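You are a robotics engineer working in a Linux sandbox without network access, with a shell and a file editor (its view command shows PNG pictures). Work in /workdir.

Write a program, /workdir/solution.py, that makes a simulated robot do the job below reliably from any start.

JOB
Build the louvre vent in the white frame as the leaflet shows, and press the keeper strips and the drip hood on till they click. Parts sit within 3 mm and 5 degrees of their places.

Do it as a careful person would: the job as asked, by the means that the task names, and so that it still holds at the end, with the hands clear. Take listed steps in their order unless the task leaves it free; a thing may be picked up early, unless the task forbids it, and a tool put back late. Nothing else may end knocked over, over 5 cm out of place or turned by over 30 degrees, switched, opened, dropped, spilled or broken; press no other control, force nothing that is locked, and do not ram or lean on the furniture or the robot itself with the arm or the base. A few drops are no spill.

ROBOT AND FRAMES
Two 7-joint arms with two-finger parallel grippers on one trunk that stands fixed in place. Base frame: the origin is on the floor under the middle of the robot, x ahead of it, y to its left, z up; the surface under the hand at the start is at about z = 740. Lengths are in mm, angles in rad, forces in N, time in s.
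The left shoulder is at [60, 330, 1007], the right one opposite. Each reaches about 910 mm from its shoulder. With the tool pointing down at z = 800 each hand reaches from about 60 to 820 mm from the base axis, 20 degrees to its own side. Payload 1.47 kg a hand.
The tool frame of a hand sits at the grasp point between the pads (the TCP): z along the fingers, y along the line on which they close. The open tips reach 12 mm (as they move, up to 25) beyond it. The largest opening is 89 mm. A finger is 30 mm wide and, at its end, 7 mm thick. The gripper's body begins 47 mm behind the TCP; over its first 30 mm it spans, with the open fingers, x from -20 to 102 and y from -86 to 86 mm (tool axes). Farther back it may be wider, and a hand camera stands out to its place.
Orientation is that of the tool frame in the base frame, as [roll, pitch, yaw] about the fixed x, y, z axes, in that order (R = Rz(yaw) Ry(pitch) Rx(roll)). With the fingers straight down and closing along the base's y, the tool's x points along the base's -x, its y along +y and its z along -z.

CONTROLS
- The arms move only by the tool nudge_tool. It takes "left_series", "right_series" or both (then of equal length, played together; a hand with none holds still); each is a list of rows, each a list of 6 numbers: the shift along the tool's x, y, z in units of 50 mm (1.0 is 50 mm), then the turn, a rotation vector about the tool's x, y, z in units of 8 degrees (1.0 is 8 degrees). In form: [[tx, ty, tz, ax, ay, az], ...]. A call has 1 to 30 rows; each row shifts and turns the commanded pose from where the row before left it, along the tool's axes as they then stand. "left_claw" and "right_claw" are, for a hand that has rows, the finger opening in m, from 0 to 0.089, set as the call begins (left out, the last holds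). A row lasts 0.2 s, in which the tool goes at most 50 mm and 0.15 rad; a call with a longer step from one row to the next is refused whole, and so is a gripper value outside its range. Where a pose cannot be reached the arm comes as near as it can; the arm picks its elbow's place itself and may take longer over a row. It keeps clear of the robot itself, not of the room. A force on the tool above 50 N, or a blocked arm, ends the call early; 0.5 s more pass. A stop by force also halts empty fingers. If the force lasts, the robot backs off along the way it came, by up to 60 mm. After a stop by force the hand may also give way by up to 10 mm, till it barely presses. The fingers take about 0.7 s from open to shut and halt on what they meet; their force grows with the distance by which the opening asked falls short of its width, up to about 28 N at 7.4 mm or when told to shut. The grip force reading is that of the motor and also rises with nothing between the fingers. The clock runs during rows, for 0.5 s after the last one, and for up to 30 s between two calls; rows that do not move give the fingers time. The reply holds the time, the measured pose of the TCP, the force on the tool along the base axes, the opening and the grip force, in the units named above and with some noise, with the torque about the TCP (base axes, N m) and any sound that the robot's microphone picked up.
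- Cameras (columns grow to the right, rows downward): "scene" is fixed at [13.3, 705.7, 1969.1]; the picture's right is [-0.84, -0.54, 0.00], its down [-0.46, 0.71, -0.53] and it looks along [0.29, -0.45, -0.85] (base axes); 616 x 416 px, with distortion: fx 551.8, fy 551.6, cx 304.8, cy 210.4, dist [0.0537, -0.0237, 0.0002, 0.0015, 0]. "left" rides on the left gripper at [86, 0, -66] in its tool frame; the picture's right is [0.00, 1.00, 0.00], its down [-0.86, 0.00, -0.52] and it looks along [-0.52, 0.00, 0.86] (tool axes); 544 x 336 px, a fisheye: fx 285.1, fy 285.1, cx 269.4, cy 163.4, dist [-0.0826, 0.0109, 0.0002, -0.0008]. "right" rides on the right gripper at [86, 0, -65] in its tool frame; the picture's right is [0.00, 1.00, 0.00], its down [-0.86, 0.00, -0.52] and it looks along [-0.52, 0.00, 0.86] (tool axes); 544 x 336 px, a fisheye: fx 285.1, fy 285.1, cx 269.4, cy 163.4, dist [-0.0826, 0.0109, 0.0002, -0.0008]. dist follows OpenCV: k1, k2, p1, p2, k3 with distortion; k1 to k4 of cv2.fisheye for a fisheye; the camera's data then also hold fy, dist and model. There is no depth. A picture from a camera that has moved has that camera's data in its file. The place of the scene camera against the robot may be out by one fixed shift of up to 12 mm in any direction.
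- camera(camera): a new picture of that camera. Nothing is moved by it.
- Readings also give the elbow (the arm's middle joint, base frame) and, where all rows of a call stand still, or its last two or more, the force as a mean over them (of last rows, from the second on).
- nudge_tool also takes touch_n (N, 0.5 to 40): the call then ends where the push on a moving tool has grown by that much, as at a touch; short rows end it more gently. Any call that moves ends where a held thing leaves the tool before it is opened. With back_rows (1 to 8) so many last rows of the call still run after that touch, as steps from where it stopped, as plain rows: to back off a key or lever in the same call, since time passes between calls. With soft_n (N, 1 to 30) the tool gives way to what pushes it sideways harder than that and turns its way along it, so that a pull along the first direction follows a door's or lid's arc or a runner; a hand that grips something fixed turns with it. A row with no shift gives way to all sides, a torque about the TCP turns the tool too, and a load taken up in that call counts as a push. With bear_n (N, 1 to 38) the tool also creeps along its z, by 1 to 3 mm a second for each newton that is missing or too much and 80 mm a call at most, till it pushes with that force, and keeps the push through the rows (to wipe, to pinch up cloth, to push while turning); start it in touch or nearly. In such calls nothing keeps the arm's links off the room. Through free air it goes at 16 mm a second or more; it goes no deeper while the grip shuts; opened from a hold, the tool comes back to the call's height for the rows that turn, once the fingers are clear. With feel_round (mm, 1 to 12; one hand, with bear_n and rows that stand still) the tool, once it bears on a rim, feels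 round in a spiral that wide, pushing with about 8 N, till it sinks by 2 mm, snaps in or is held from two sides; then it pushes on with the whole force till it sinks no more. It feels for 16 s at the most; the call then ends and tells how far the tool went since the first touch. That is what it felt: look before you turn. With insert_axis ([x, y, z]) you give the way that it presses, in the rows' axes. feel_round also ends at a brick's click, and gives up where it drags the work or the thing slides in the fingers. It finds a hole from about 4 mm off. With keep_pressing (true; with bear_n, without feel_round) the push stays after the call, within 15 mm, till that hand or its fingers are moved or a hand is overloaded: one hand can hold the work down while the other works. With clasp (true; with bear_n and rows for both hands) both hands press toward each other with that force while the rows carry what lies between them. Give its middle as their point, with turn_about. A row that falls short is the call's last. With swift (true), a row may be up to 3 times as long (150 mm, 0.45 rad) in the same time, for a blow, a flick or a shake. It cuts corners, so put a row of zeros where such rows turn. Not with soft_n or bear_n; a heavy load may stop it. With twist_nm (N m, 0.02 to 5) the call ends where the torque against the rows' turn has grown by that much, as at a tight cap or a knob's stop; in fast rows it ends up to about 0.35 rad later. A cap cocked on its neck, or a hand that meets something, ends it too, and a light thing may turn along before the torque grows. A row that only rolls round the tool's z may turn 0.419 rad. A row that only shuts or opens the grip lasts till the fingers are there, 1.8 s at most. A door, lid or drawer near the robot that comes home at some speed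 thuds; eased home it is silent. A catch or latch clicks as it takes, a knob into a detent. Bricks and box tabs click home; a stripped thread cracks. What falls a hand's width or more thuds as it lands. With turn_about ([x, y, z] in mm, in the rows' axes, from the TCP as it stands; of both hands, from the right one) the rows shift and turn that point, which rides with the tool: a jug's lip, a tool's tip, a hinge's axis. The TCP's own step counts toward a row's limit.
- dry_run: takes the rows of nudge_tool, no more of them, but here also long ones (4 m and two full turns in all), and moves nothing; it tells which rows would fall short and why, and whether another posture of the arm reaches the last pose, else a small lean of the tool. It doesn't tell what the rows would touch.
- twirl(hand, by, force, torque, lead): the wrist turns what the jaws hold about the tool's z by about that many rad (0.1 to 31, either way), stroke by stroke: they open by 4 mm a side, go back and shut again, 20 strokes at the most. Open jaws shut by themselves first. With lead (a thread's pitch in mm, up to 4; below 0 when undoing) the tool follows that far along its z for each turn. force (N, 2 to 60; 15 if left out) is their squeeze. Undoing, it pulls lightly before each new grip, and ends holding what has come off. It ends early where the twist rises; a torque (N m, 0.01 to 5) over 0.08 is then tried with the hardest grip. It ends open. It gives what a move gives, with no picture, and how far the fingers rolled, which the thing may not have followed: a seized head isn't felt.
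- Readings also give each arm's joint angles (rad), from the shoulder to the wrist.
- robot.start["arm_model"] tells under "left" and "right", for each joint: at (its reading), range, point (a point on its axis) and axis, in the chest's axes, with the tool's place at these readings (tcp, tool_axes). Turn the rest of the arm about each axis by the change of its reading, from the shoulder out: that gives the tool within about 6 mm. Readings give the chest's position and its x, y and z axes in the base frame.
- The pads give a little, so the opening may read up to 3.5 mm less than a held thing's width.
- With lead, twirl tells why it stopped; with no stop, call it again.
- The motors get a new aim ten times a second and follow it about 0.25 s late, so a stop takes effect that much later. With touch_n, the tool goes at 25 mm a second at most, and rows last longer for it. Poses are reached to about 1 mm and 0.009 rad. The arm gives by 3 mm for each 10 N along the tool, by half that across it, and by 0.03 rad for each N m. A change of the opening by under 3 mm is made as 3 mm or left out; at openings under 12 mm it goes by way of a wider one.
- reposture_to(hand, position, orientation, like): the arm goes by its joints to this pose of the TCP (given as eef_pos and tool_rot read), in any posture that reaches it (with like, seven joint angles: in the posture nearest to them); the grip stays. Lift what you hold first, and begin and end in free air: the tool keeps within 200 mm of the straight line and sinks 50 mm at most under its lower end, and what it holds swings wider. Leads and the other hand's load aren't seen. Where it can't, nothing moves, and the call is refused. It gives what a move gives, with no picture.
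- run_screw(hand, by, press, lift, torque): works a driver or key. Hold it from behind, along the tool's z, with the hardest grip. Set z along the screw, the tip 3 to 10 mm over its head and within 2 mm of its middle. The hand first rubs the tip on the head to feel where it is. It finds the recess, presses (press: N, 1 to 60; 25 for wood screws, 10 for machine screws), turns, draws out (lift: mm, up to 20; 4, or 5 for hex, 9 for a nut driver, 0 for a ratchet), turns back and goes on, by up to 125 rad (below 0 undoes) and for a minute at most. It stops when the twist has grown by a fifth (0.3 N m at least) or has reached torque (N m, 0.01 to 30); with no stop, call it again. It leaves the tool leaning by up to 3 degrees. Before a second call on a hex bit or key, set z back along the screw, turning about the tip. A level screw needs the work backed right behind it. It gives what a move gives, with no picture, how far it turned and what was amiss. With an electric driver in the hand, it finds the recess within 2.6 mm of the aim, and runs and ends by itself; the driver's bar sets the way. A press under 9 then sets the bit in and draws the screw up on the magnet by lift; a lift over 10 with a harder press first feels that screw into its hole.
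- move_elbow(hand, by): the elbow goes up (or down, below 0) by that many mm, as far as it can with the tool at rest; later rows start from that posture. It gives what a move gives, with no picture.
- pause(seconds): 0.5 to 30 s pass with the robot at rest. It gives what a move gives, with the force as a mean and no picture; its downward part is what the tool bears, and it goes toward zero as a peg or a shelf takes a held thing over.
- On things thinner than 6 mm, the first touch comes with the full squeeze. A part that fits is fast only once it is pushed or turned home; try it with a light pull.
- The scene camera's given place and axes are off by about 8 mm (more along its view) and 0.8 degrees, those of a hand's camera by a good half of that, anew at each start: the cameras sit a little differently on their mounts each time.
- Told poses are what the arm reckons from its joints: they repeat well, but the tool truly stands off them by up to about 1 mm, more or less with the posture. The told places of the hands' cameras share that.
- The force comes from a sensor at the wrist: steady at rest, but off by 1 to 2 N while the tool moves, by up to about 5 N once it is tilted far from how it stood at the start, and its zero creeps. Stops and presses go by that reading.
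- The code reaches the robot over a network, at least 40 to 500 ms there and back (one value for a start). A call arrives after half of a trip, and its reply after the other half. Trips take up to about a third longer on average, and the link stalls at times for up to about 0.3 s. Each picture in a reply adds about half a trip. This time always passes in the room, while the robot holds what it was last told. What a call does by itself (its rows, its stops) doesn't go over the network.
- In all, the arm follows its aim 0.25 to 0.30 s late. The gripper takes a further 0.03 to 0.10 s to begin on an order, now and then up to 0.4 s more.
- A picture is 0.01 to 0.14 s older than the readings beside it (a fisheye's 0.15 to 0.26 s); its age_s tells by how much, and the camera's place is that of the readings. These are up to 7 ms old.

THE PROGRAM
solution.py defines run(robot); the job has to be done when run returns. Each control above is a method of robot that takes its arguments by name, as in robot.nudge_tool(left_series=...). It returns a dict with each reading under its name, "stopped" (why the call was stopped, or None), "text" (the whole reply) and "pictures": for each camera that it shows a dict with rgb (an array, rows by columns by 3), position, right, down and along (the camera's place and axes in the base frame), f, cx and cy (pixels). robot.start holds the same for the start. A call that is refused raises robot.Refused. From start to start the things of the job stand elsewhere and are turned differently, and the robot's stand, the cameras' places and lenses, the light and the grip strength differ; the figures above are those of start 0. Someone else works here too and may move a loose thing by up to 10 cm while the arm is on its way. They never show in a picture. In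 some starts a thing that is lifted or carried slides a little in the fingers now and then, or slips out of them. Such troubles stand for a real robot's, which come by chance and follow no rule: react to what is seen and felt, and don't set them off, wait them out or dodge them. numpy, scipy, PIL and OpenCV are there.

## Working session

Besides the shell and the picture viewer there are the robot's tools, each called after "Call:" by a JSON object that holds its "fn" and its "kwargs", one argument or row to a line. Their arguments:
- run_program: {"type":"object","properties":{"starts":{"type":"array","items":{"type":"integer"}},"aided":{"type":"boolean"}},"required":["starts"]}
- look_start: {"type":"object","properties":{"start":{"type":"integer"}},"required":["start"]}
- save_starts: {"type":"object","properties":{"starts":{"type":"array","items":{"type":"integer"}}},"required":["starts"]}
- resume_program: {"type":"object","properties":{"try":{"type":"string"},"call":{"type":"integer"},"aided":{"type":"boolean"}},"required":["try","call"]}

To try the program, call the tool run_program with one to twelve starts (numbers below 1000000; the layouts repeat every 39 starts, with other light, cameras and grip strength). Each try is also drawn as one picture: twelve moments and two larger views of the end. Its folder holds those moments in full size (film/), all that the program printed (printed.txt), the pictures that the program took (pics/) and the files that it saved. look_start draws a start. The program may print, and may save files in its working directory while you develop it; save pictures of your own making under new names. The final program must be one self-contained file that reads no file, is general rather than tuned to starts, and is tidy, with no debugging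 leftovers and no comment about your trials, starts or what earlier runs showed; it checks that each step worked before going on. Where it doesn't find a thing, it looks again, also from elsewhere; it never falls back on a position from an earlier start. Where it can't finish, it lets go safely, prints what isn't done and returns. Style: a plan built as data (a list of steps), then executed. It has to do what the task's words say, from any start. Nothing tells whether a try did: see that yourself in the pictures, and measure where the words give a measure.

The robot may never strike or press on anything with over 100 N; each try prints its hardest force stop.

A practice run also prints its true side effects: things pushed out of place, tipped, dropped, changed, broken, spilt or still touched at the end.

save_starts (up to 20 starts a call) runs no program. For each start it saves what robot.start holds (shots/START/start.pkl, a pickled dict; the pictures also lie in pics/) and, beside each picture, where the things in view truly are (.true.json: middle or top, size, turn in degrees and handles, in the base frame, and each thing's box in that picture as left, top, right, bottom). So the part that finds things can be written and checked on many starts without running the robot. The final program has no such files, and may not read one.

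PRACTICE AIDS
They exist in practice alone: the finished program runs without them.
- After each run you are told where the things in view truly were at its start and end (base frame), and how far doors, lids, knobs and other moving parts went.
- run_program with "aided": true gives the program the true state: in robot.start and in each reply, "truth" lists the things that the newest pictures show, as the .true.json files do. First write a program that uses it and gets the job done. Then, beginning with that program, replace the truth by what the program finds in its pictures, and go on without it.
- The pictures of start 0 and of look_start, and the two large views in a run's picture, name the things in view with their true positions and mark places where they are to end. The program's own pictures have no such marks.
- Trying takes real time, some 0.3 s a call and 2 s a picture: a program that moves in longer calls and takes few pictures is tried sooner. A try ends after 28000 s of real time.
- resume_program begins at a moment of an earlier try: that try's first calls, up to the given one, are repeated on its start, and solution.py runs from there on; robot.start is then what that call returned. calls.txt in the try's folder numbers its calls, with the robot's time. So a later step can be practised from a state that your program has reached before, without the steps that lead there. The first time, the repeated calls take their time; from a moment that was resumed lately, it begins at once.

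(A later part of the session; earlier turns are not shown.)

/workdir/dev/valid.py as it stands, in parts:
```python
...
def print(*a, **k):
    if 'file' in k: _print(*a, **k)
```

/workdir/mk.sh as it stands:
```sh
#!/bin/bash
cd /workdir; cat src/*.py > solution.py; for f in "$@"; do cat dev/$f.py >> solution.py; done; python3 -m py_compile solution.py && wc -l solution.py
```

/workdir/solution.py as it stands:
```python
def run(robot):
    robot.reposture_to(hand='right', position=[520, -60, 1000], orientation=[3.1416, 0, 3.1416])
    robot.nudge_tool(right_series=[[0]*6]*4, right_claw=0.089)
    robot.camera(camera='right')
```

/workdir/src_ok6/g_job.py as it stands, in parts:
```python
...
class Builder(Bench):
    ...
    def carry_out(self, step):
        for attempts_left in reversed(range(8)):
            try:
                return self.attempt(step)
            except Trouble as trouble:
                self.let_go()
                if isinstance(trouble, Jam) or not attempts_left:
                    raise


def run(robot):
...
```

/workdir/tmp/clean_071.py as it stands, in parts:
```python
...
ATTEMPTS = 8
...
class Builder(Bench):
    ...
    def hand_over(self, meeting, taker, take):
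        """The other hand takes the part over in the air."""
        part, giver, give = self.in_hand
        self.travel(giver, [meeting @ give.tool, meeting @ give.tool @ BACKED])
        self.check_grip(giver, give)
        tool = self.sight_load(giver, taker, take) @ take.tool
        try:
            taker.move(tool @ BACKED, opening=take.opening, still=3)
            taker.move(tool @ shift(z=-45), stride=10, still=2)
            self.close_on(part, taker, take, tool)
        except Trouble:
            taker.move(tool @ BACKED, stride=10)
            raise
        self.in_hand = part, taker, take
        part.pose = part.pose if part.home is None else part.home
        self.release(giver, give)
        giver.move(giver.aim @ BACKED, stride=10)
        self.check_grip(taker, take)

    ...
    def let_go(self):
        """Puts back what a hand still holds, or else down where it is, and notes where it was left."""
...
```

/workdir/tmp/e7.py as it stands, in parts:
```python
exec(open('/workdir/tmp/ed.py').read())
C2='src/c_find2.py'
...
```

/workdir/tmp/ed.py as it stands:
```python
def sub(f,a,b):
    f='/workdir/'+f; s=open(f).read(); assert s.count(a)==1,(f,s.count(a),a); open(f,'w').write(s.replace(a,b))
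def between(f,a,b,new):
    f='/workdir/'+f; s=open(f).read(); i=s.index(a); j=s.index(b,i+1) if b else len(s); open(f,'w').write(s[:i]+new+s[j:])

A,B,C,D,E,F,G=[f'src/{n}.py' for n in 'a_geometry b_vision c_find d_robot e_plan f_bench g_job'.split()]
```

```bash
cd /workdir; python3 - <<'E'
exec(open('/workdir/tmp/ed.py').read())
sub(G,"""            except Trouble:
                self.let_go()
                if failures + 1 == ATTEMPTS:
                    raise
""","""            except Trouble as trouble:
                self.let_go()
                if failures + 1 == ATTEMPTS:
                    raise
                print(f'Trying again to {step.task}, as {trouble}.')
""")
E
./mk.sh; awk 'length>120' solution.py; diff solution.py tmp/clean_071.py; cp solution.py tmp/clean_077.py; cp -r src src_ok12
```

```text
1935 solution.py
1917c1917
<             except Trouble as trouble:
---
>             except Trouble:
1921d1920
<                 print(f'Trying again to {step.task}, as {trouble}.')
```

Call:
{"fn": "run_program", "kwargs": {
  "starts": [288,289,290,291,292,293,294,295,296,297,298,299]
}}

```text
start 288: the program ran to its end; ended at 1065 s after 494 calls; force stops 0; side effects: none; picture: runs/077_start288/film.png
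truly, at the start (base frame, mm): insect screen middle [484.0, -300.0, 748.0], turned 55.0 degrees; black slat comb middle [481.0, -76.0, 767.0], turned -90.0 degrees; black slat comb middle [714.0, -83.0, 763.0], turned -92.0 degrees; louvre slat middle [381.0, 355.0, 764.0], turned -90.0 degrees; louvre slat middle [411.0, 355.0, 764.0], turned -90.0 degrees; louvre slat middle [441.0, 355.0, 764.0], turned -90.0 degrees; louvre slat middle [471.0, 355.0, 764.0], turned -90.0 degrees; louvre slat middle [501.0, 355.0, 764.0], turned -90.0 degrees; louvre slat middle [531.0, 355.0, 764.0], turned -90.0 degrees; louvre slat middle [561.0, 355.0, 764.0], turned -90.0 degrees; white keeper strip middle [643.0, 384.0, 746.0], turned 12.0 degrees; white keeper strip middle [710.0, 178.0, 746.0], turned 176.0 degrees; drip hood middle [864.0, -186.0, 747.0], turned 159.0 degrees
truly, at the end (base frame, mm): insect screen middle [517.0, 85.0, 761.0], turned 90.0 degrees; black slat comb middle [516.0, -4.0, 776.0], turned -90.0 degrees; black slat comb middle [516.0, 173.0, 776.0], turned -90.0 degrees; louvre slat middle [438.0, 85.0, 779.0], turned -90.0 degrees; louvre slat middle [519.0, 85.0, 779.0], turned -90.0 degrees; louvre slat middle [600.0, 85.0, 779.0], turned -90.0 degrees; louvre slat middle [492.0, 84.0, 779.0], turned 90.0 degrees; louvre slat middle [546.0, 85.0, 779.0], turned 90.0 degrees; louvre slat middle [573.0, 85.0, 779.0], turned 90.0 degrees; louvre slat middle [465.0, 84.0, 779.0], turned -90.0 degrees; white keeper strip middle [516.0, 173.0, 803.0], turned -90.0 degrees; white keeper strip middle [516.0, -4.0, 803.0], turned 90.0 degrees; drip hood middle [632.0, 85.0, 796.0], turned -90.0 degrees; label middle [529.0, 615.0, 815.0],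 turned -90.0 degrees; label feeder middle [567.0, 615.0, 777.0], turned -90.0 degrees; mailer right inner wall middle [471.0, 747.0, 741.0], turned to 0.0 degrees (shut 90.0, open 0.0)
truly, parts that move: mailer right inner wall turns from 90 (shut) to 0 (open) degrees: 0 at the start, 0 to 0 on the way, 0 at the end
The louvre vent is built.

start 289: the program ran to its end; ended at 1037 s after 559 calls; force stops 0; side effects: none; picture: runs/077_start289/film.png
truly, at the start (base frame, mm): insect screen middle [561.0, -251.0, 748.0], turned -97.0 degrees; black slat comb middle [581.0, -76.0, 767.0], turned -90.0 degrees; black slat comb middle [581.0, -128.0, 767.0], turned -90.0 degrees; louvre slat middle [481.0, 355.0, 764.0], turned -90.0 degrees; louvre slat middle [511.0, 355.0, 764.0], turned -90.0 degrees; louvre slat middle [541.0, 355.0, 764.0], turned -90.0 degrees; louvre slat middle [571.0, 355.0, 764.0], turned -90.0 degrees; louvre slat middle [601.0, 355.0, 764.0], turned -90.0 degrees; louvre slat middle [631.0, 355.0, 764.0], turned -90.0 degrees; louvre slat middle [661.0, 355.0, 764.0], turned -90.0 degrees; white keeper strip middle [722.0, 398.0, 746.0], turned -3.0 degrees; white keeper strip middle [849.0, 430.0, 746.0], turned -48.0 degrees; drip hood middle [772.0, -155.0, 747.0], turned -143.0 degrees; label middle [629.0, 615.0, 815.0], turned -90.0 degrees; label feeder middle [667.0, 615.0, 777.0], turned -90.0 degrees
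truly, at the end (base frame, mm): insect screen middle [617.0, 85.0, 761.0], turned 90.0 degrees; black slat comb middle [617.0, 173.0, 776.0], turned -90.0 degrees; black slat comb middle [616.0, -4.0, 776.0], turned -90.0 degrees; louvre slat middle [674.0, 84.0, 779.0], turned 90.0 degrees; louvre slat middle [620.0, 86.0, 779.0], turned 90.0 degrees; louvre slat middle [566.0, 84.0, 779.0], turned 90.0 degrees; louvre slat middle [701.0, 85.0, 779.0], turned 90.0 degrees; louvre slat middle [647.0, 85.0, 779.0], turned 90.0 degrees; louvre slat middle [593.0, 86.0, 779.0], turned -90.0 degrees; louvre slat middle [539.0, 85.0, 779.0], turned 90.0 degrees; white keeper strip middle [616.0, -4.0, 803.0], turned 90.0 degrees; white keeper strip middle [617.0, 173.0, 803.0], turned -90.0 degrees; drip hood middle [732.0, 85.0, 796.0], turned -90.0 degrees; label middle [629.0, 615.0, 815.0], turned -90.0 degrees
truly, parts that move: mailer right inner wall turns from 90 (shut) to 0 (open) degrees: 0 at the start, 0 to 0 on the way, 0 at the end
The louvre vent is built.

start 290: the program ran to its end; ended at 949 s after 544 calls; force stops 0; side effects: none; picture: runs/077_start290/film.png
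truly, at the start (base frame, mm): insect screen middle [471.0, -361.0, 748.0], turned -12.0 degrees; black slat comb middle [531.0, -126.0, 767.0], turned -90.0 degrees; black slat comb middle [620.0, -258.0, 763.0], turned 165.0 degrees; louvre slat middle [431.0, 305.0, 764.0], turned -90.0 degrees; louvre slat middle [461.0, 305.0, 764.0], turned -90.0 degrees; louvre slat middle [491.0, 305.0, 764.0], turned -90.0 degrees; louvre slat middle [521.0, 305.0, 764.0], turned -90.0 degrees; louvre slat middle [551.0, 305.0, 764.0], turned -90.0 degrees; louvre slat middle [581.0, 305.0, 764.0], turned -90.0 degrees; louvre slat middle [611.0, 305.0, 764.0], turned -90.0 degrees; white keeper strip middle [680.0, 299.0, 746.0], turned -15.0 degrees; white keeper strip middle [716.0, 27.0, 746.0], turned 177.0 degrees; drip hood middle [738.0, -255.0, 747.0], turned 100.0 degrees
truly, at the end (base frame, mm): insect screen middle [567.0, 35.0, 761.0], turned 90.0 degrees; black slat comb middle [566.0, -53.0, 776.0], turned -90.0 degrees; black slat comb middle [567.0, 123.0, 776.0], turned -90.0 degrees; louvre slat middle [543.0, 35.0, 779.0], turned 90.0 degrees; louvre slat middle [624.0, 35.0, 779.0], turned -90.0 degrees; louvre slat middle [651.0, 34.0, 779.0], turned -90.0 degrees; louvre slat middle [570.0, 34.0, 779.0], turned 90.0 degrees; louvre slat middle [597.0, 34.0, 779.0], turned 90.0 degrees; louvre slat middle [516.0, 34.0, 779.0], turned 90.0 degrees; louvre slat middle [489.0, 36.0, 779.0], turned 90.0 degrees; white keeper strip middle [567.0, 123.0, 803.0], turned -90.0 degrees; white keeper strip middle [566.0, -53.0, 803.0], turned 90.0 degrees; drip hood middle [682.0, 35.0, 796.0], turned -90.0 degrees; label middle [579.0, 565.0, 815.0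], turned -90.0 degrees; mailer right front ear middle [437.0, 770.0, 741.0], turned to -0.0 degrees (shut 90.0, open 0.0); mailer right inner wall middle [521.0, 697.0, 741.0], turned to 0.0 degrees (shut 90.0, open 0.0)
truly, parts that move: mailer right front ear turns from 90 (shut) to 0 (open) degrees: -0 at the start, -0 to -0 on the way, -0 at the end; mailer right inner wall turns from 90 (shut) to 0 (open) degrees: 0 at the start, 0 to 0 on the way, 0 at the end; mailer right wall top turns from 90 (shut) to 0 (open) degrees: 0 at the start, 0 to 0 on the way, 0 at the end
Trying again to press a keeper strip onto the right comb, as the right hand does not get hold of the keeper strip.
The louvre vent is built.

start 291: the program ran to its end; ended at 890 s after 517 calls; force stops 0; side effects: none; picture: runs/077_start291/film.png
truly, at the start (base frame, mm): insect screen middle [480.0, -329.0, 748.0], turned -179.0 degrees; black slat comb middle [639.0, -242.0, 763.0], turned 172.0 degrees; black slat comb middle [760.0, -132.0, 763.0], turned 6.0 degrees; louvre slat middle [431.0, 305.0, 764.0], turned -90.0 degrees; louvre slat middle [461.0, 305.0, 764.0], turned -90.0 degrees; louvre slat middle [491.0, 305.0, 764.0], turned -90.0 degrees; louvre slat middle [521.0, 305.0, 764.0], turned -90.0 degrees; louvre slat middle [551.0, 305.0, 764.0], turned -90.0 degrees; louvre slat middle [581.0, 305.0, 764.0], turned -90.0 degrees; louvre slat middle [611.0, 305.0, 764.0], turned -90.0 degrees; white keeper strip middle [802.0, 321.0, 746.0], turned -102.0 degrees; white keeper strip middle [753.0, 145.0, 746.0], turned -12.0 degrees; drip hood middle [706.0, -262.0, 747.0], turned -86.0 degrees; label middle [579.0, 565.0, 815.0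], turned -90.0 degrees; label feeder middle [617.0, 565.0, 777.0], turned -90.0 degrees
truly, at the end (base frame, mm): insect screen middle [566.0, 35.0, 761.0], turned -90.0 degrees; black slat comb middle [566.0, 123.0, 776.0], turned -90.0 degrees; black slat comb middle [567.0, -53.0, 776.0], turned -90.0 degrees; louvre slat middle [488.0, 35.0, 779.0], turned 90.0 degrees; louvre slat middle [596.0, 35.0, 779.0], turned -90.0 degrees; louvre slat middle [623.0, 35.0, 779.0], turned -90.0 degrees; louvre slat middle [650.0, 34.0, 779.0], turned -90.0 degrees; louvre slat middle [569.0, 35.0, 779.0], turned -90.0 degrees; louvre slat middle [542.0, 34.0, 779.0], turned 90.0 degrees; louvre slat middle [515.0, 34.0, 779.0], turned 90.0 degrees; white keeper strip middle [566.0, 123.0, 803.0], turned -90.0 degrees; white keeper strip middle [567.0, -53.0, 803.0], turned -90.0 degrees; drip hood middle [682.0, 35.0, 796.0], turned -90.0 degrees; label middle [579.0, 565.0, 815.0], turned -90.0 degrees; mailer right front ear middle [436.0, 770.0, 741.0], turned to -0.0 degrees (shut 90.0, open 0.0); mailer right inner wall middle [521.0, 697.0, 741.0], turned to 0.0 degrees (shut 90.0, open 0.0)
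truly, parts that move: mailer right front ear turns from 90 (shut) to 0 (open) degrees: -0 at the start, -0 to -0 on the way, -0 at the end; mailer right inner wall turns from 90 (shut) to 0 (open) degrees: 0 at the start, 0 to 0 on the way, 0 at the end; mailer right wall top turns from 90 (shut) to 0 (open) degrees: 0 at the start, 0 to 0 on the way, 0 at the end
The louvre vent is built.

start 292: the program ran to its end; ended at 1016 s after 550 calls; force stops 0; side effects: none; picture: runs/077_start292/film.png
truly, at the start (base frame, mm): insect screen middle [552.0, -389.0, 748.0], turned -151.0 degrees; black slat comb middle [581.0, -126.0, 767.0], turned -90.0 degrees; black slat comb middle [581.0, -178.0, 767.0], turned -90.0 degrees; louvre slat middle [481.0, 305.0, 764.0], turned -90.0 degrees; louvre slat middle [511.0, 305.0, 764.0], turned -90.0 degrees; louvre slat middle [541.0, 305.0, 764.0], turned -90.0 degrees; louvre slat middle [571.0, 305.0, 764.0], turned -90.0 degrees; louvre slat middle [601.0, 305.0, 764.0], turned -90.0 degrees; louvre slat middle [631.0, 305.0, 764.0], turned -90.0 degrees; louvre slat middle [661.0, 305.0, 764.0], turned -90.0 degrees; white keeper strip middle [706.0, 286.0, 746.0], turned 0.0 degrees; white keeper strip middle [798.0, 307.0, 746.0], turned -180.0 degrees; drip hood middle [852.0, -291.0, 747.0], turned -157.0 degrees; mailer right front ear middle [487.0, 770.0, 741.0], turned to -0.0 degrees (shut 90.0, open 0.0); label middle [629.0, 565.0, 815.0], turned -90.0 degrees; mailer right inner wall middle [571.0, 697.0, 741.0], turned to 0.0 degrees (shut 90.0, open 0.0)
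truly, at the end (base frame, mm): insect screen middle [617.0, 35.0, 761.0], turned -90.0 degrees; black slat comb middle [617.0, 123.0, 776.0], turned -90.0 degrees; black slat comb middle [616.0, -54.0, 776.0], turned -90.0 degrees; louvre slat middle [538.0, 35.0, 779.0], turned -90.0 degrees; louvre slat middle [646.0, 34.0, 779.0], turned -90.0 degrees; louvre slat middle [673.0, 34.0, 779.0], turned -90.0 degrees; louvre slat middle [700.0, 35.0, 779.0], turned 90.0 degrees; louvre slat middle [619.0, 35.0, 779.0], turned 90.0 degrees; louvre slat middle [592.0, 35.0, 779.0], turned 90.0 degrees; louvre slat middle [565.0, 35.0, 779.0], turned 90.0 degrees; white keeper strip middle [616.0, -54.0, 803.0], turned -90.0 degrees; white keeper strip middle [617.0, 123.0, 803.0], turned 90.0 degrees; drip hood middle [732.0, 35.0, 796.0], turned -90.0 degrees; label middle [629.0, 565.0, 815.0], turned -90.0 degrees; mailer right front ear middle [487.0, 770.0, 741.0], turned to -0.0 degrees (shut 90.0, open 0.0)
truly, parts that move: mailer right front ear turns from 90 (shut) to 0 (open) degrees: -0 at the start, -0 to -0 on the way, -0 at the end; mailer right inner wall turns from 90 (shut) to 0 (open) degrees: 0 at the start, 0 to 0 on the way, 0 at the end
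The louvre vent is built.

start 293: the program ran to its end; ended at 909 s after 514 calls; force stops 0; side effects: none; picture: runs/077_start293/film.png
truly, at the start (base frame, mm): insect screen middle [599.0, -404.0, 748.0], turned 96.0 degrees; black slat comb middle [531.0, -176.0, 767.0], turned -90.0 degrees; black slat comb middle [531.0, -228.0, 767.0], turned -90.0 degrees; louvre slat middle [431.0, 255.0, 764.0], turned -90.0 degrees; louvre slat middle [461.0, 255.0, 764.0], turned -90.0 degrees; louvre slat middle [491.0, 255.0, 764.0], turned -90.0 degrees; louvre slat middle [521.0, 255.0, 764.0], turned -90.0 degrees; louvre slat middle [551.0, 255.0, 764.0], turned -90.0 degrees; louvre slat middle [581.0, 255.0, 764.0], turned -90.0 degrees; louvre slat middle [611.0, 255.0, 764.0], turned -90.0 degrees; white keeper strip middle [663.0, 260.0, 746.0], turned 1.0 degrees; white keeper strip middle [717.0, 274.0, 746.0], turned -2.0 degrees; drip hood middle [839.0, -332.0, 747.0], turned 18.0 degrees; mailer right front ear middle [437.0, 720.0, 741.0], turned to -0.0 degrees (shut 90.0, open 0.0); label middle [579.0, 515.0, 815.0], turned -90.0 degrees; mailer right inner wall middle [521.0, 647.0, 741.0], turned to 0.0 degrees (shut 90.0, open 0.0)
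truly, at the end (base frame, mm): insect screen middle [566.0, -14.0, 761.0], turned 90.0 degrees; black slat comb middle [565.0, -104.0, 776.0], turned -90.0 degrees; black slat comb middle [566.0, 73.0, 776.0], turned -90.0 degrees; louvre slat middle [569.0, -15.0, 779.0], turned 90.0 degrees; louvre slat middle [596.0, -15.0, 779.0], turned -90.0 degrees; louvre slat middle [650.0, -16.0, 779.0], turned 90.0 degrees; louvre slat middle [623.0, -16.0, 779.0], turned -90.0 degrees; louvre slat middle [488.0, -15.0, 779.0], turned -90.0 degrees; louvre slat middle [515.0, -15.0, 779.0], turned -90.0 degrees; louvre slat middle [542.0, -15.0, 779.0], turned 90.0 degrees; white keeper strip middle [566.0, 73.0, 803.0], turned -90.0 degrees; white keeper strip middle [565.0, -104.0, 803.0], turned -90.0 degrees; drip hood middle [682.0, -15.0, 796.0], turned -90.0 degrees; label middle [579.0, 515.0, 815.0], turned -90.0 degrees; mailer right front ear middle [437.0, 720.0, 741.0], turned to -0.0 degrees (shut 90.0, open 0.0); mailer right inner wall middle [521.0, 647.0, 741.0], turned to 0.0 degrees (shut 90.0, open 0.0)
truly, parts that move: mailer right front ear turns from 90 (shut) to 0 (open) degrees: -0 at the start, -0 to -0 on the way, -0 at the end; mailer right inner wall turns from 90 (shut) to 0 (open) degrees: 0 at the start, 0 to 0 on the way, 0 at the end
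The louvre vent is built.

start 294: the program ran to its end; ended at 896 s after 512 calls; force stops 0; side effects: none; picture: runs/077_start294/film.png
truly, at the start (base frame, mm): insect screen middle [479.0, -376.0, 748.0], turned -92.0 degrees; black slat comb middle [431.0, -126.0, 767.0], turned -90.0 degrees; black slat comb middle [431.0, -178.0, 767.0], turned -90.0 degrees; louvre slat middle [331.0, 305.0, 764.0], turned -90.0 degrees; louvre slat middle [361.0, 305.0, 764.0], turned -90.0 degrees; louvre slat middle [391.0, 305.0, 764.0], turned -90.0 degrees; louvre slat middle [421.0, 305.0, 764.0], turned -90.0 degrees; louvre slat middle [451.0, 305.0, 764.0], turned -90.0 degrees; louvre slat middle [481.0, 305.0, 764.0], turned -90.0 degrees; louvre slat middle [511.0, 305.0, 764.0], turned -90.0 degrees; white keeper strip middle [558.0, 332.0, 746.0], turned -179.0 degrees; white keeper strip middle [712.0, 367.0, 746.0], turned -114.0 degrees; drip hood middle [658.0, -301.0, 747.0], turned -70.0 degrees; leaflet middle [811.0, 53.0, 873.0], turned -102.0 degrees; label middle [479.0, 565.0, 815.0], turned -90.0 degrees
truly, at the end (base frame, mm): insect screen middle [466.0, 35.0, 761.0], turned -90.0 degrees; black slat comb middle [465.0, 124.0, 776.0], turned -90.0 degrees; black slat comb middle [467.0, -54.0, 776.0], turned -90.0 degrees; louvre slat middle [388.0, 34.0, 779.0], turned 90.0 degrees; louvre slat middle [550.0, 34.0, 779.0], turned 90.0 degrees; louvre slat middle [469.0, 35.0, 779.0], turned 90.0 degrees; louvre slat middle [496.0, 35.0, 779.0], turned 90.0 degrees; louvre slat middle [523.0, 35.0, 779.0], turned -90.0 degrees; louvre slat middle [442.0, 35.0, 779.0], turned -90.0 degrees; louvre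 slat middle [415.0, 34.0, 779.0], turned -90.0 degrees; white keeper strip middle [465.0, 124.0, 803.0], turned -90.0 degrees; white keeper strip middle [467.0, -54.0, 803.0], turned 90.0 degrees; drip hood middle [582.0, 35.0, 796.0], turned -90.0 degrees; label middle [479.0, 565.0, 815.0], turned -90.0 degrees; label feeder middle [517.0, 565.0, 777.0], turned -90.0 degrees; mailer right inner wall middle [421.0, 697.0, 741.0], turned to 0.0 degrees (shut 90.0, open 0.0)
truly, parts that move: mailer right inner wall turns from 90 (shut) to 0 (open) degrees: 0 at the start, 0 to 0 on the way, 0 at the end
The louvre vent is built.

start 295: the program ran to its end; ended at 856 s after 497 calls; force stops 0; side effects: none; picture: runs/077_start295/film.png
truly, at the start (base frame, mm): insect screen middle [531.0, -286.0, 748.0], turned -119.0 degrees; black slat comb middle [531.0, -26.0, 767.0], turned -90.0 degrees; black slat comb middle [531.0, -78.0, 767.0], turned -90.0 degrees; louvre slat middle [431.0, 405.0, 764.0], turned -90.0 degrees; louvre slat middle [461.0, 405.0, 764.0], turned -90.0 degrees; louvre slat middle [491.0, 405.0, 764.0], turned -90.0 degrees; louvre slat middle [521.0, 405.0, 764.0], turned -90.0 degrees; louvre slat middle [551.0, 405.0, 764.0], turned -90.0 degrees; louvre slat middle [581.0, 405.0, 764.0], turned -90.0 degrees; louvre slat middle [611.0, 405.0, 764.0], turned -90.0 degrees; white keeper strip middle [386.0, 514.0, 746.0], turned -2.0 degrees; white keeper strip middle [722.0, 334.0, 746.0], turned -166.0 degrees; drip hood middle [756.0, 42.0, 747.0], turned 79.0 degrees
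truly, at the end (base frame, mm): insect screen middle [566.0, 135.0, 761.0], turned -90.0 degrees; black slat comb middle [566.0, 46.0, 776.0], turned -90.0 degrees; black slat comb middle [567.0, 223.0, 776.0], turned -90.0 degrees; louvre slat middle [515.0, 135.0, 779.0], turned -90.0 degrees; louvre slat middle [623.0, 134.0, 779.0], turned -90.0 degrees; louvre slat middle [650.0, 135.0, 779.0], turned -90.0 degrees; louvre slat middle [596.0, 135.0, 779.0], turned -90.0 degrees; louvre slat middle [569.0, 134.0, 779.0], turned 90.0 degrees; louvre slat middle [542.0, 136.0, 779.0], turned -90.0 degrees; louvre slat middle [488.0, 135.0, 779.0], turned -90.0 degrees; white keeper strip middle [566.0, 46.0, 803.0], turned 90.0 degrees; white keeper strip middle [567.0, 223.0, 803.0], turned -90.0 degrees; drip hood middle [682.0, 135.0, 796.0], turned -90.0 degrees; label middle [579.0, 665.0, 815.0], turned -90.0 degrees
truly, parts that move: mailer right inner wall turns from 90 (shut) to 0 (open) degrees: 0 at the start, 0 to 0 on the way, 0 at the end
The louvre vent is built.

start 296: the program ran to its end; ended at 889 s after 497 calls; force stops 0; side effects: none; picture: runs/077_start296/film.png
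truly, at the start (base frame, mm): insect screen middle [510.0, -434.0, 748.0], turned -151.0 degrees; black slat comb middle [531.0, -176.0, 767.0], turned -90.0 degrees; black slat comb middle [656.0, -315.0, 763.0], turned -178.0 degrees; louvre slat middle [431.0, 255.0, 764.0], turned -90.0 degrees; louvre slat middle [461.0, 255.0, 764.0], turned -90.0 degrees; louvre slat middle [491.0, 255.0, 764.0], turned -90.0 degrees; louvre slat middle [521.0, 255.0, 764.0], turned -90.0 degrees; louvre slat middle [551.0, 255.0, 764.0], turned -90.0 degrees; louvre slat middle [581.0, 255.0, 764.0], turned -90.0 degrees; louvre slat middle [611.0, 255.0, 764.0], turned -90.0 degrees; white keeper strip middle [662.0, 292.0, 746.0], turned 2.0 degrees; white keeper strip middle [803.0, 295.0, 746.0], turned 75.0 degrees; drip hood middle [764.0, -332.0, 747.0], turned 29.0 degrees; label middle [579.0, 515.0, 815.0], turned -90.0 degrees
truly, at the end (base frame, mm): insect screen middle [567.0, -15.0, 761.0], turned 90.0 degrees; black slat comb middle [567.0, -104.0, 776.0], turned -90.0 degrees; black slat comb middle [566.0, 73.0, 776.0], turned -90.0 degrees; louvre slat middle [542.0, -15.0, 779.0], turned 90.0 degrees; louvre slat middle [650.0, -15.0, 779.0], turned 90.0 degrees; louvre slat middle [596.0, -15.0, 779.0], turned 90.0 degrees; louvre slat middle [623.0, -15.0, 779.0], turned -90.0 degrees; louvre slat middle [569.0, -15.0, 779.0], turned -90.0 degrees; louvre slat middle [515.0, -15.0, 779.0], turned -90.0 degrees; louvre slat middle [488.0, -15.0, 779.0], turned 90.0 degrees; white keeper strip middle [566.0, 73.0, 803.0], turned 90.0 degrees; white keeper strip middle [567.0, -104.0, 803.0], turned 90.0 degrees; drip hood middle [682.0, -15.0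, 796.0], turned -90.0 degrees; label middle [579.0, 515.0, 815.0], turned -90.0 degrees; mailer right front ear middle [437.0, 720.0, 741.0], turned to -0.0 degrees (shut 90.0, open 0.0); mailer right inner wall middle [521.0, 647.0, 741.0], turned to 0.0 degrees (shut 90.0, open 0.0)
truly, parts that move: mailer right front ear turns from 90 (shut) to 0 (open) degrees: -0 at the start, -0 to -0 on the way, -0 at the end; mailer right inner wall turns from 90 (shut) to 0 (open) degrees: 0 at the start, 0 to 0 on the way, 0 at the end
The louvre vent is built.

start 297: the program ran to its end; ended at 923 s after 512 calls; force stops 0; side effects: none; picture: runs/077_start297/film.png
truly, at the start (base frame, mm): insect screen middle [416.0, -359.0, 748.0], turned -58.0 degrees; black slat comb middle [426.0, -102.0, 763.0], turned -88.0 degrees; black slat comb middle [431.0, -178.0, 767.0], turned -90.0 degrees; louvre slat middle [331.0, 305.0, 764.0], turned -90.0 degrees; louvre slat middle [361.0, 305.0, 764.0], turned -90.0 degrees; louvre slat middle [391.0, 305.0, 764.0], turned -90.0 degrees; louvre slat middle [421.0, 305.0, 764.0], turned -90.0 degrees; louvre slat middle [451.0, 305.0, 764.0], turned -90.0 degrees; louvre slat middle [481.0, 305.0, 764.0], turned -90.0 degrees; louvre slat middle [511.0, 305.0, 764.0], turned -90.0 degrees; white keeper strip middle [636.0, 392.0, 746.0], turned 56.0 degrees; white keeper strip middle [644.0, 181.0, 746.0], turned -6.0 degrees; drip hood middle [699.0, -240.0, 747.0], turned 7.0 degrees; label middle [479.0, 565.0, 815.0], turned -90.0 degrees
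truly, at the end (base frame, mm): insect screen middle [467.0, 35.0, 761.0], turned 90.0 degrees; black slat comb middle [467.0, 123.0, 776.0], turned -90.0 degrees; black slat comb middle [465.0, -53.0, 776.0], turned -90.0 degrees; louvre slat middle [469.0, 34.0, 779.0], turned 90.0 degrees; louvre slat middle [550.0, 35.0, 779.0], turned -90.0 degrees; louvre slat middle [496.0, 35.0, 779.0], turned 90.0 degrees; louvre slat middle [523.0, 36.0, 779.0], turned 90.0 degrees; louvre slat middle [415.0, 36.0, 779.0], turned -90.0 degrees; louvre slat middle [388.0, 35.0, 779.0], turned -90.0 degrees; louvre slat middle [442.0, 34.0, 779.0], turned -90.0 degrees; white keeper strip middle [467.0, 123.0, 803.0], turned -90.0 degrees; white keeper strip middle [465.0, -53.0, 803.0], turned -90.0 degrees; drip hood middle [582.0, 35.0, 796.0], turned -90.0 degrees; label middle [479.0, 565.0, 815.0], turned -90.0 degrees; label feeder middle [517.0, 565.0, 777.0], turned -90.0 degrees; mailer right inner wall middle [421.0, 697.0, 741.0], turned to 0.0 degrees (shut 90.0, open 0.0)
truly, parts that move: mailer right inner wall turns from 90 (shut) to 0 (open) degrees: 0 at the start, 0 to 0 on the way, 0 at the end; mailer right front ear turns from 90 (shut) to 0 (open) degrees: -0 at the start, -0 to -0 on the way, -0 at the end
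The louvre vent is built.

start 298: the program ran to its end; ended at 1078 s after 511 calls; force stops 0; side effects: none; picture: runs/077_start298/film.png
truly, at the start (base frame, mm): insect screen middle [443.0, -438.0, 748.0], turned 161.0 degrees; black slat comb middle [481.0, -176.0, 767.0], turned -90.0 degrees; black slat comb middle [481.0, -228.0, 767.0], turned -90.0 degrees; louvre slat middle [381.0, 255.0, 764.0], turned -90.0 degrees; louvre slat middle [411.0, 255.0, 764.0], turned -90.0 degrees; louvre slat middle [441.0, 255.0, 764.0], turned -90.0 degrees; louvre slat middle [471.0, 255.0, 764.0], turned -90.0 degrees; louvre slat middle [501.0, 255.0, 764.0], turned -90.0 degrees; louvre slat middle [531.0, 255.0, 764.0], turned -90.0 degrees; louvre slat middle [561.0, 255.0, 764.0], turned -90.0 degrees; white keeper strip middle [612.0, 266.0, 746.0], turned -4.0 degrees; white keeper strip middle [704.0, 24.0, 746.0], turned 176.0 degrees; drip hood middle [642.0, -253.0, 747.0], turned -109.0 degrees; label middle [529.0, 515.0, 815.0], turned -90.0 degrees
truly, at the end (base frame, mm): insect screen middle [516.0, -15.0, 761.0], turned 90.0 degrees; black slat comb middle [517.0, 73.0, 776.0], turned -90.0 degrees; black slat comb middle [515.0, -104.0, 776.0], turned -90.0 degrees; louvre slat middle [492.0, -15.0, 779.0], turned 90.0 degrees; louvre slat middle [546.0, -16.0, 779.0], turned -90.0 degrees; louvre slat middle [600.0, -16.0, 779.0], turned 90.0 degrees; louvre slat middle [573.0, -15.0, 779.0], turned 90.0 degrees; louvre slat middle [465.0, -16.0, 779.0], turned 90.0 degrees; louvre slat middle [519.0, -16.0, 779.0], turned -90.0 degrees; louvre slat middle [438.0, -16.0, 779.0], turned -90.0 degrees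; white keeper strip middle [515.0, -104.0, 803.0], turned -90.0 degrees; white keeper strip middle [517.0, 73.0, 803.0], turned 90.0 degrees; drip hood middle [632.0, -15.0, 796.0], turned -90.0 degrees; label middle [529.0, 515.0, 815.0], turned -90.0 degrees; mailer right front ear middle [387.0, 720.0, 741.0], turned to -0.0 degrees (shut 90.0, open 0.0); mailer right inner wall middle [471.0, 647.0, 741.0], turned to 0.0 degrees (shut 90.0, open 0.0)
truly, parts that move: mailer right front ear turns from 90 (shut) to 0 (open) degrees: -0 at the start, -0 to -0 on the way, -0 at the end; mailer right inner wall turns from 90 (shut) to 0 (open) degrees: 0 at the start, 0 to 0 on the way, 0 at the end; mailer right wall top turns from 90 (shut) to 0 (open) degrees: 0 at the start, 0 to 0 on the way, 0 at the end
The louvre vent is built.

start 299: the program ran to its end; ended at 978 s after 492 calls; force stops 0; side effects: none; picture: runs/077_start299/film.png
truly, at the start (base frame, mm): insect screen middle [450.0, -464.0, 748.0], turned 118.0 degrees; black slat comb middle [642.0, -220.0, 763.0], turned 0.0 degrees; black slat comb middle [431.0, -278.0, 767.0], turned -90.0 degrees; louvre slat middle [331.0, 205.0, 764.0], turned -90.0 degrees; louvre slat middle [361.0, 205.0, 764.0], turned -90.0 degrees; louvre slat middle [391.0, 205.0, 764.0], turned -90.0 degrees; louvre slat middle [421.0, 205.0, 764.0], turned -90.0 degrees; louvre slat middle [451.0, 205.0, 764.0], turned -90.0 degrees; louvre slat middle [481.0, 205.0, 764.0], turned -90.0 degrees; louvre slat middle [511.0, 205.0, 764.0], turned -90.0 degrees; white keeper strip middle [562.0, 199.0, 746.0], turned -8.0 degrees; white keeper strip middle [650.0, 93.0, 746.0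], turned 175.0 degrees; drip hood middle [724.0, -384.0, 747.0], turned -14.0 degrees; leaflet middle [804.0, -49.0, 873.0], turned -88.0 degrees; label middle [479.0, 465.0, 815.0], turned -90.0 degrees; label feeder middle [517.0, 465.0, 777.0], turned -90.0 degrees
truly, at the end (base frame, mm): insect screen middle [466.0, -65.0, 761.0], turned -90.0 degrees; black slat comb middle [466.0, 23.0, 776.0], turned -90.0 degrees; black slat comb middle [466.0, -154.0, 776.0], turned -90.0 degrees; louvre slat middle [388.0, -65.0, 779.0], turned -90.0 degrees; louvre slat middle [496.0, -65.0, 779.0], turned 90.0 degrees; louvre slat middle [523.0, -66.0, 779.0], turned 90.0 degrees; louvre slat middle [469.0, -64.0, 779.0], turned -90.0 degrees; louvre slat middle [550.0, -64.0, 779.0], turned -90.0 degrees; louvre slat middle [442.0, -65.0, 779.0], turned -90.0 degrees; louvre slat middle [415.0, -66.0, 779.0], turned 90.0 degrees; white keeper strip middle [466.0, 23.0, 803.0], turned 90.0 degrees; white keeper strip middle [466.0, -154.0, 803.0], turned -90.0 degrees; drip hood middle [582.0, -65.0, 796.0], turned -90.0 degrees; label middle [479.0, 465.0, 815.0], turned -90.0 degrees; mailer right front ear middle [336.0, 670.0, 741.0], turned to -0.0 degrees (shut 90.0, open 0.0); mailer right inner wall middle [421.0, 597.0, 741.0], turned to 0.0 degrees (shut 90.0, open 0.0)
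truly, parts that move: mailer right front ear turns from 90 (shut) to 0 (open) degrees: -0 at the start, -0 to -0 on the way, -0 at the end; mailer right inner wall turns from 90 (shut) to 0 (open) degrees: 0 at the start, 0 to 0 on the way, 0 at the end; mailer right outer wall turns from 90 (shut) to 0 (open) degrees: 0 at the start, 0 to 0 on the way, 0 at the end
The louvre vent is built.
```

```bash
cd /workdir && cmp solution.py tmp/clean_077.py && echo same && wc -l solution.py && python3 -m py_compile solution.py && echo compiles && grep -nE "open\(|pickle|truth|imwrite|\.save\(|np\.load|json" solution.py | head; grep -n "print(" solution.py
```

```text
same
1935 solution.py
compiles
1921:                print(f'Trying again to {step.task}, as {trouble}.')
1931:        print('The louvre vent is built.')
1933:        print(f'Stopped: {trouble}. Not done: ' + '; '.join(step.task for step in steps))
```

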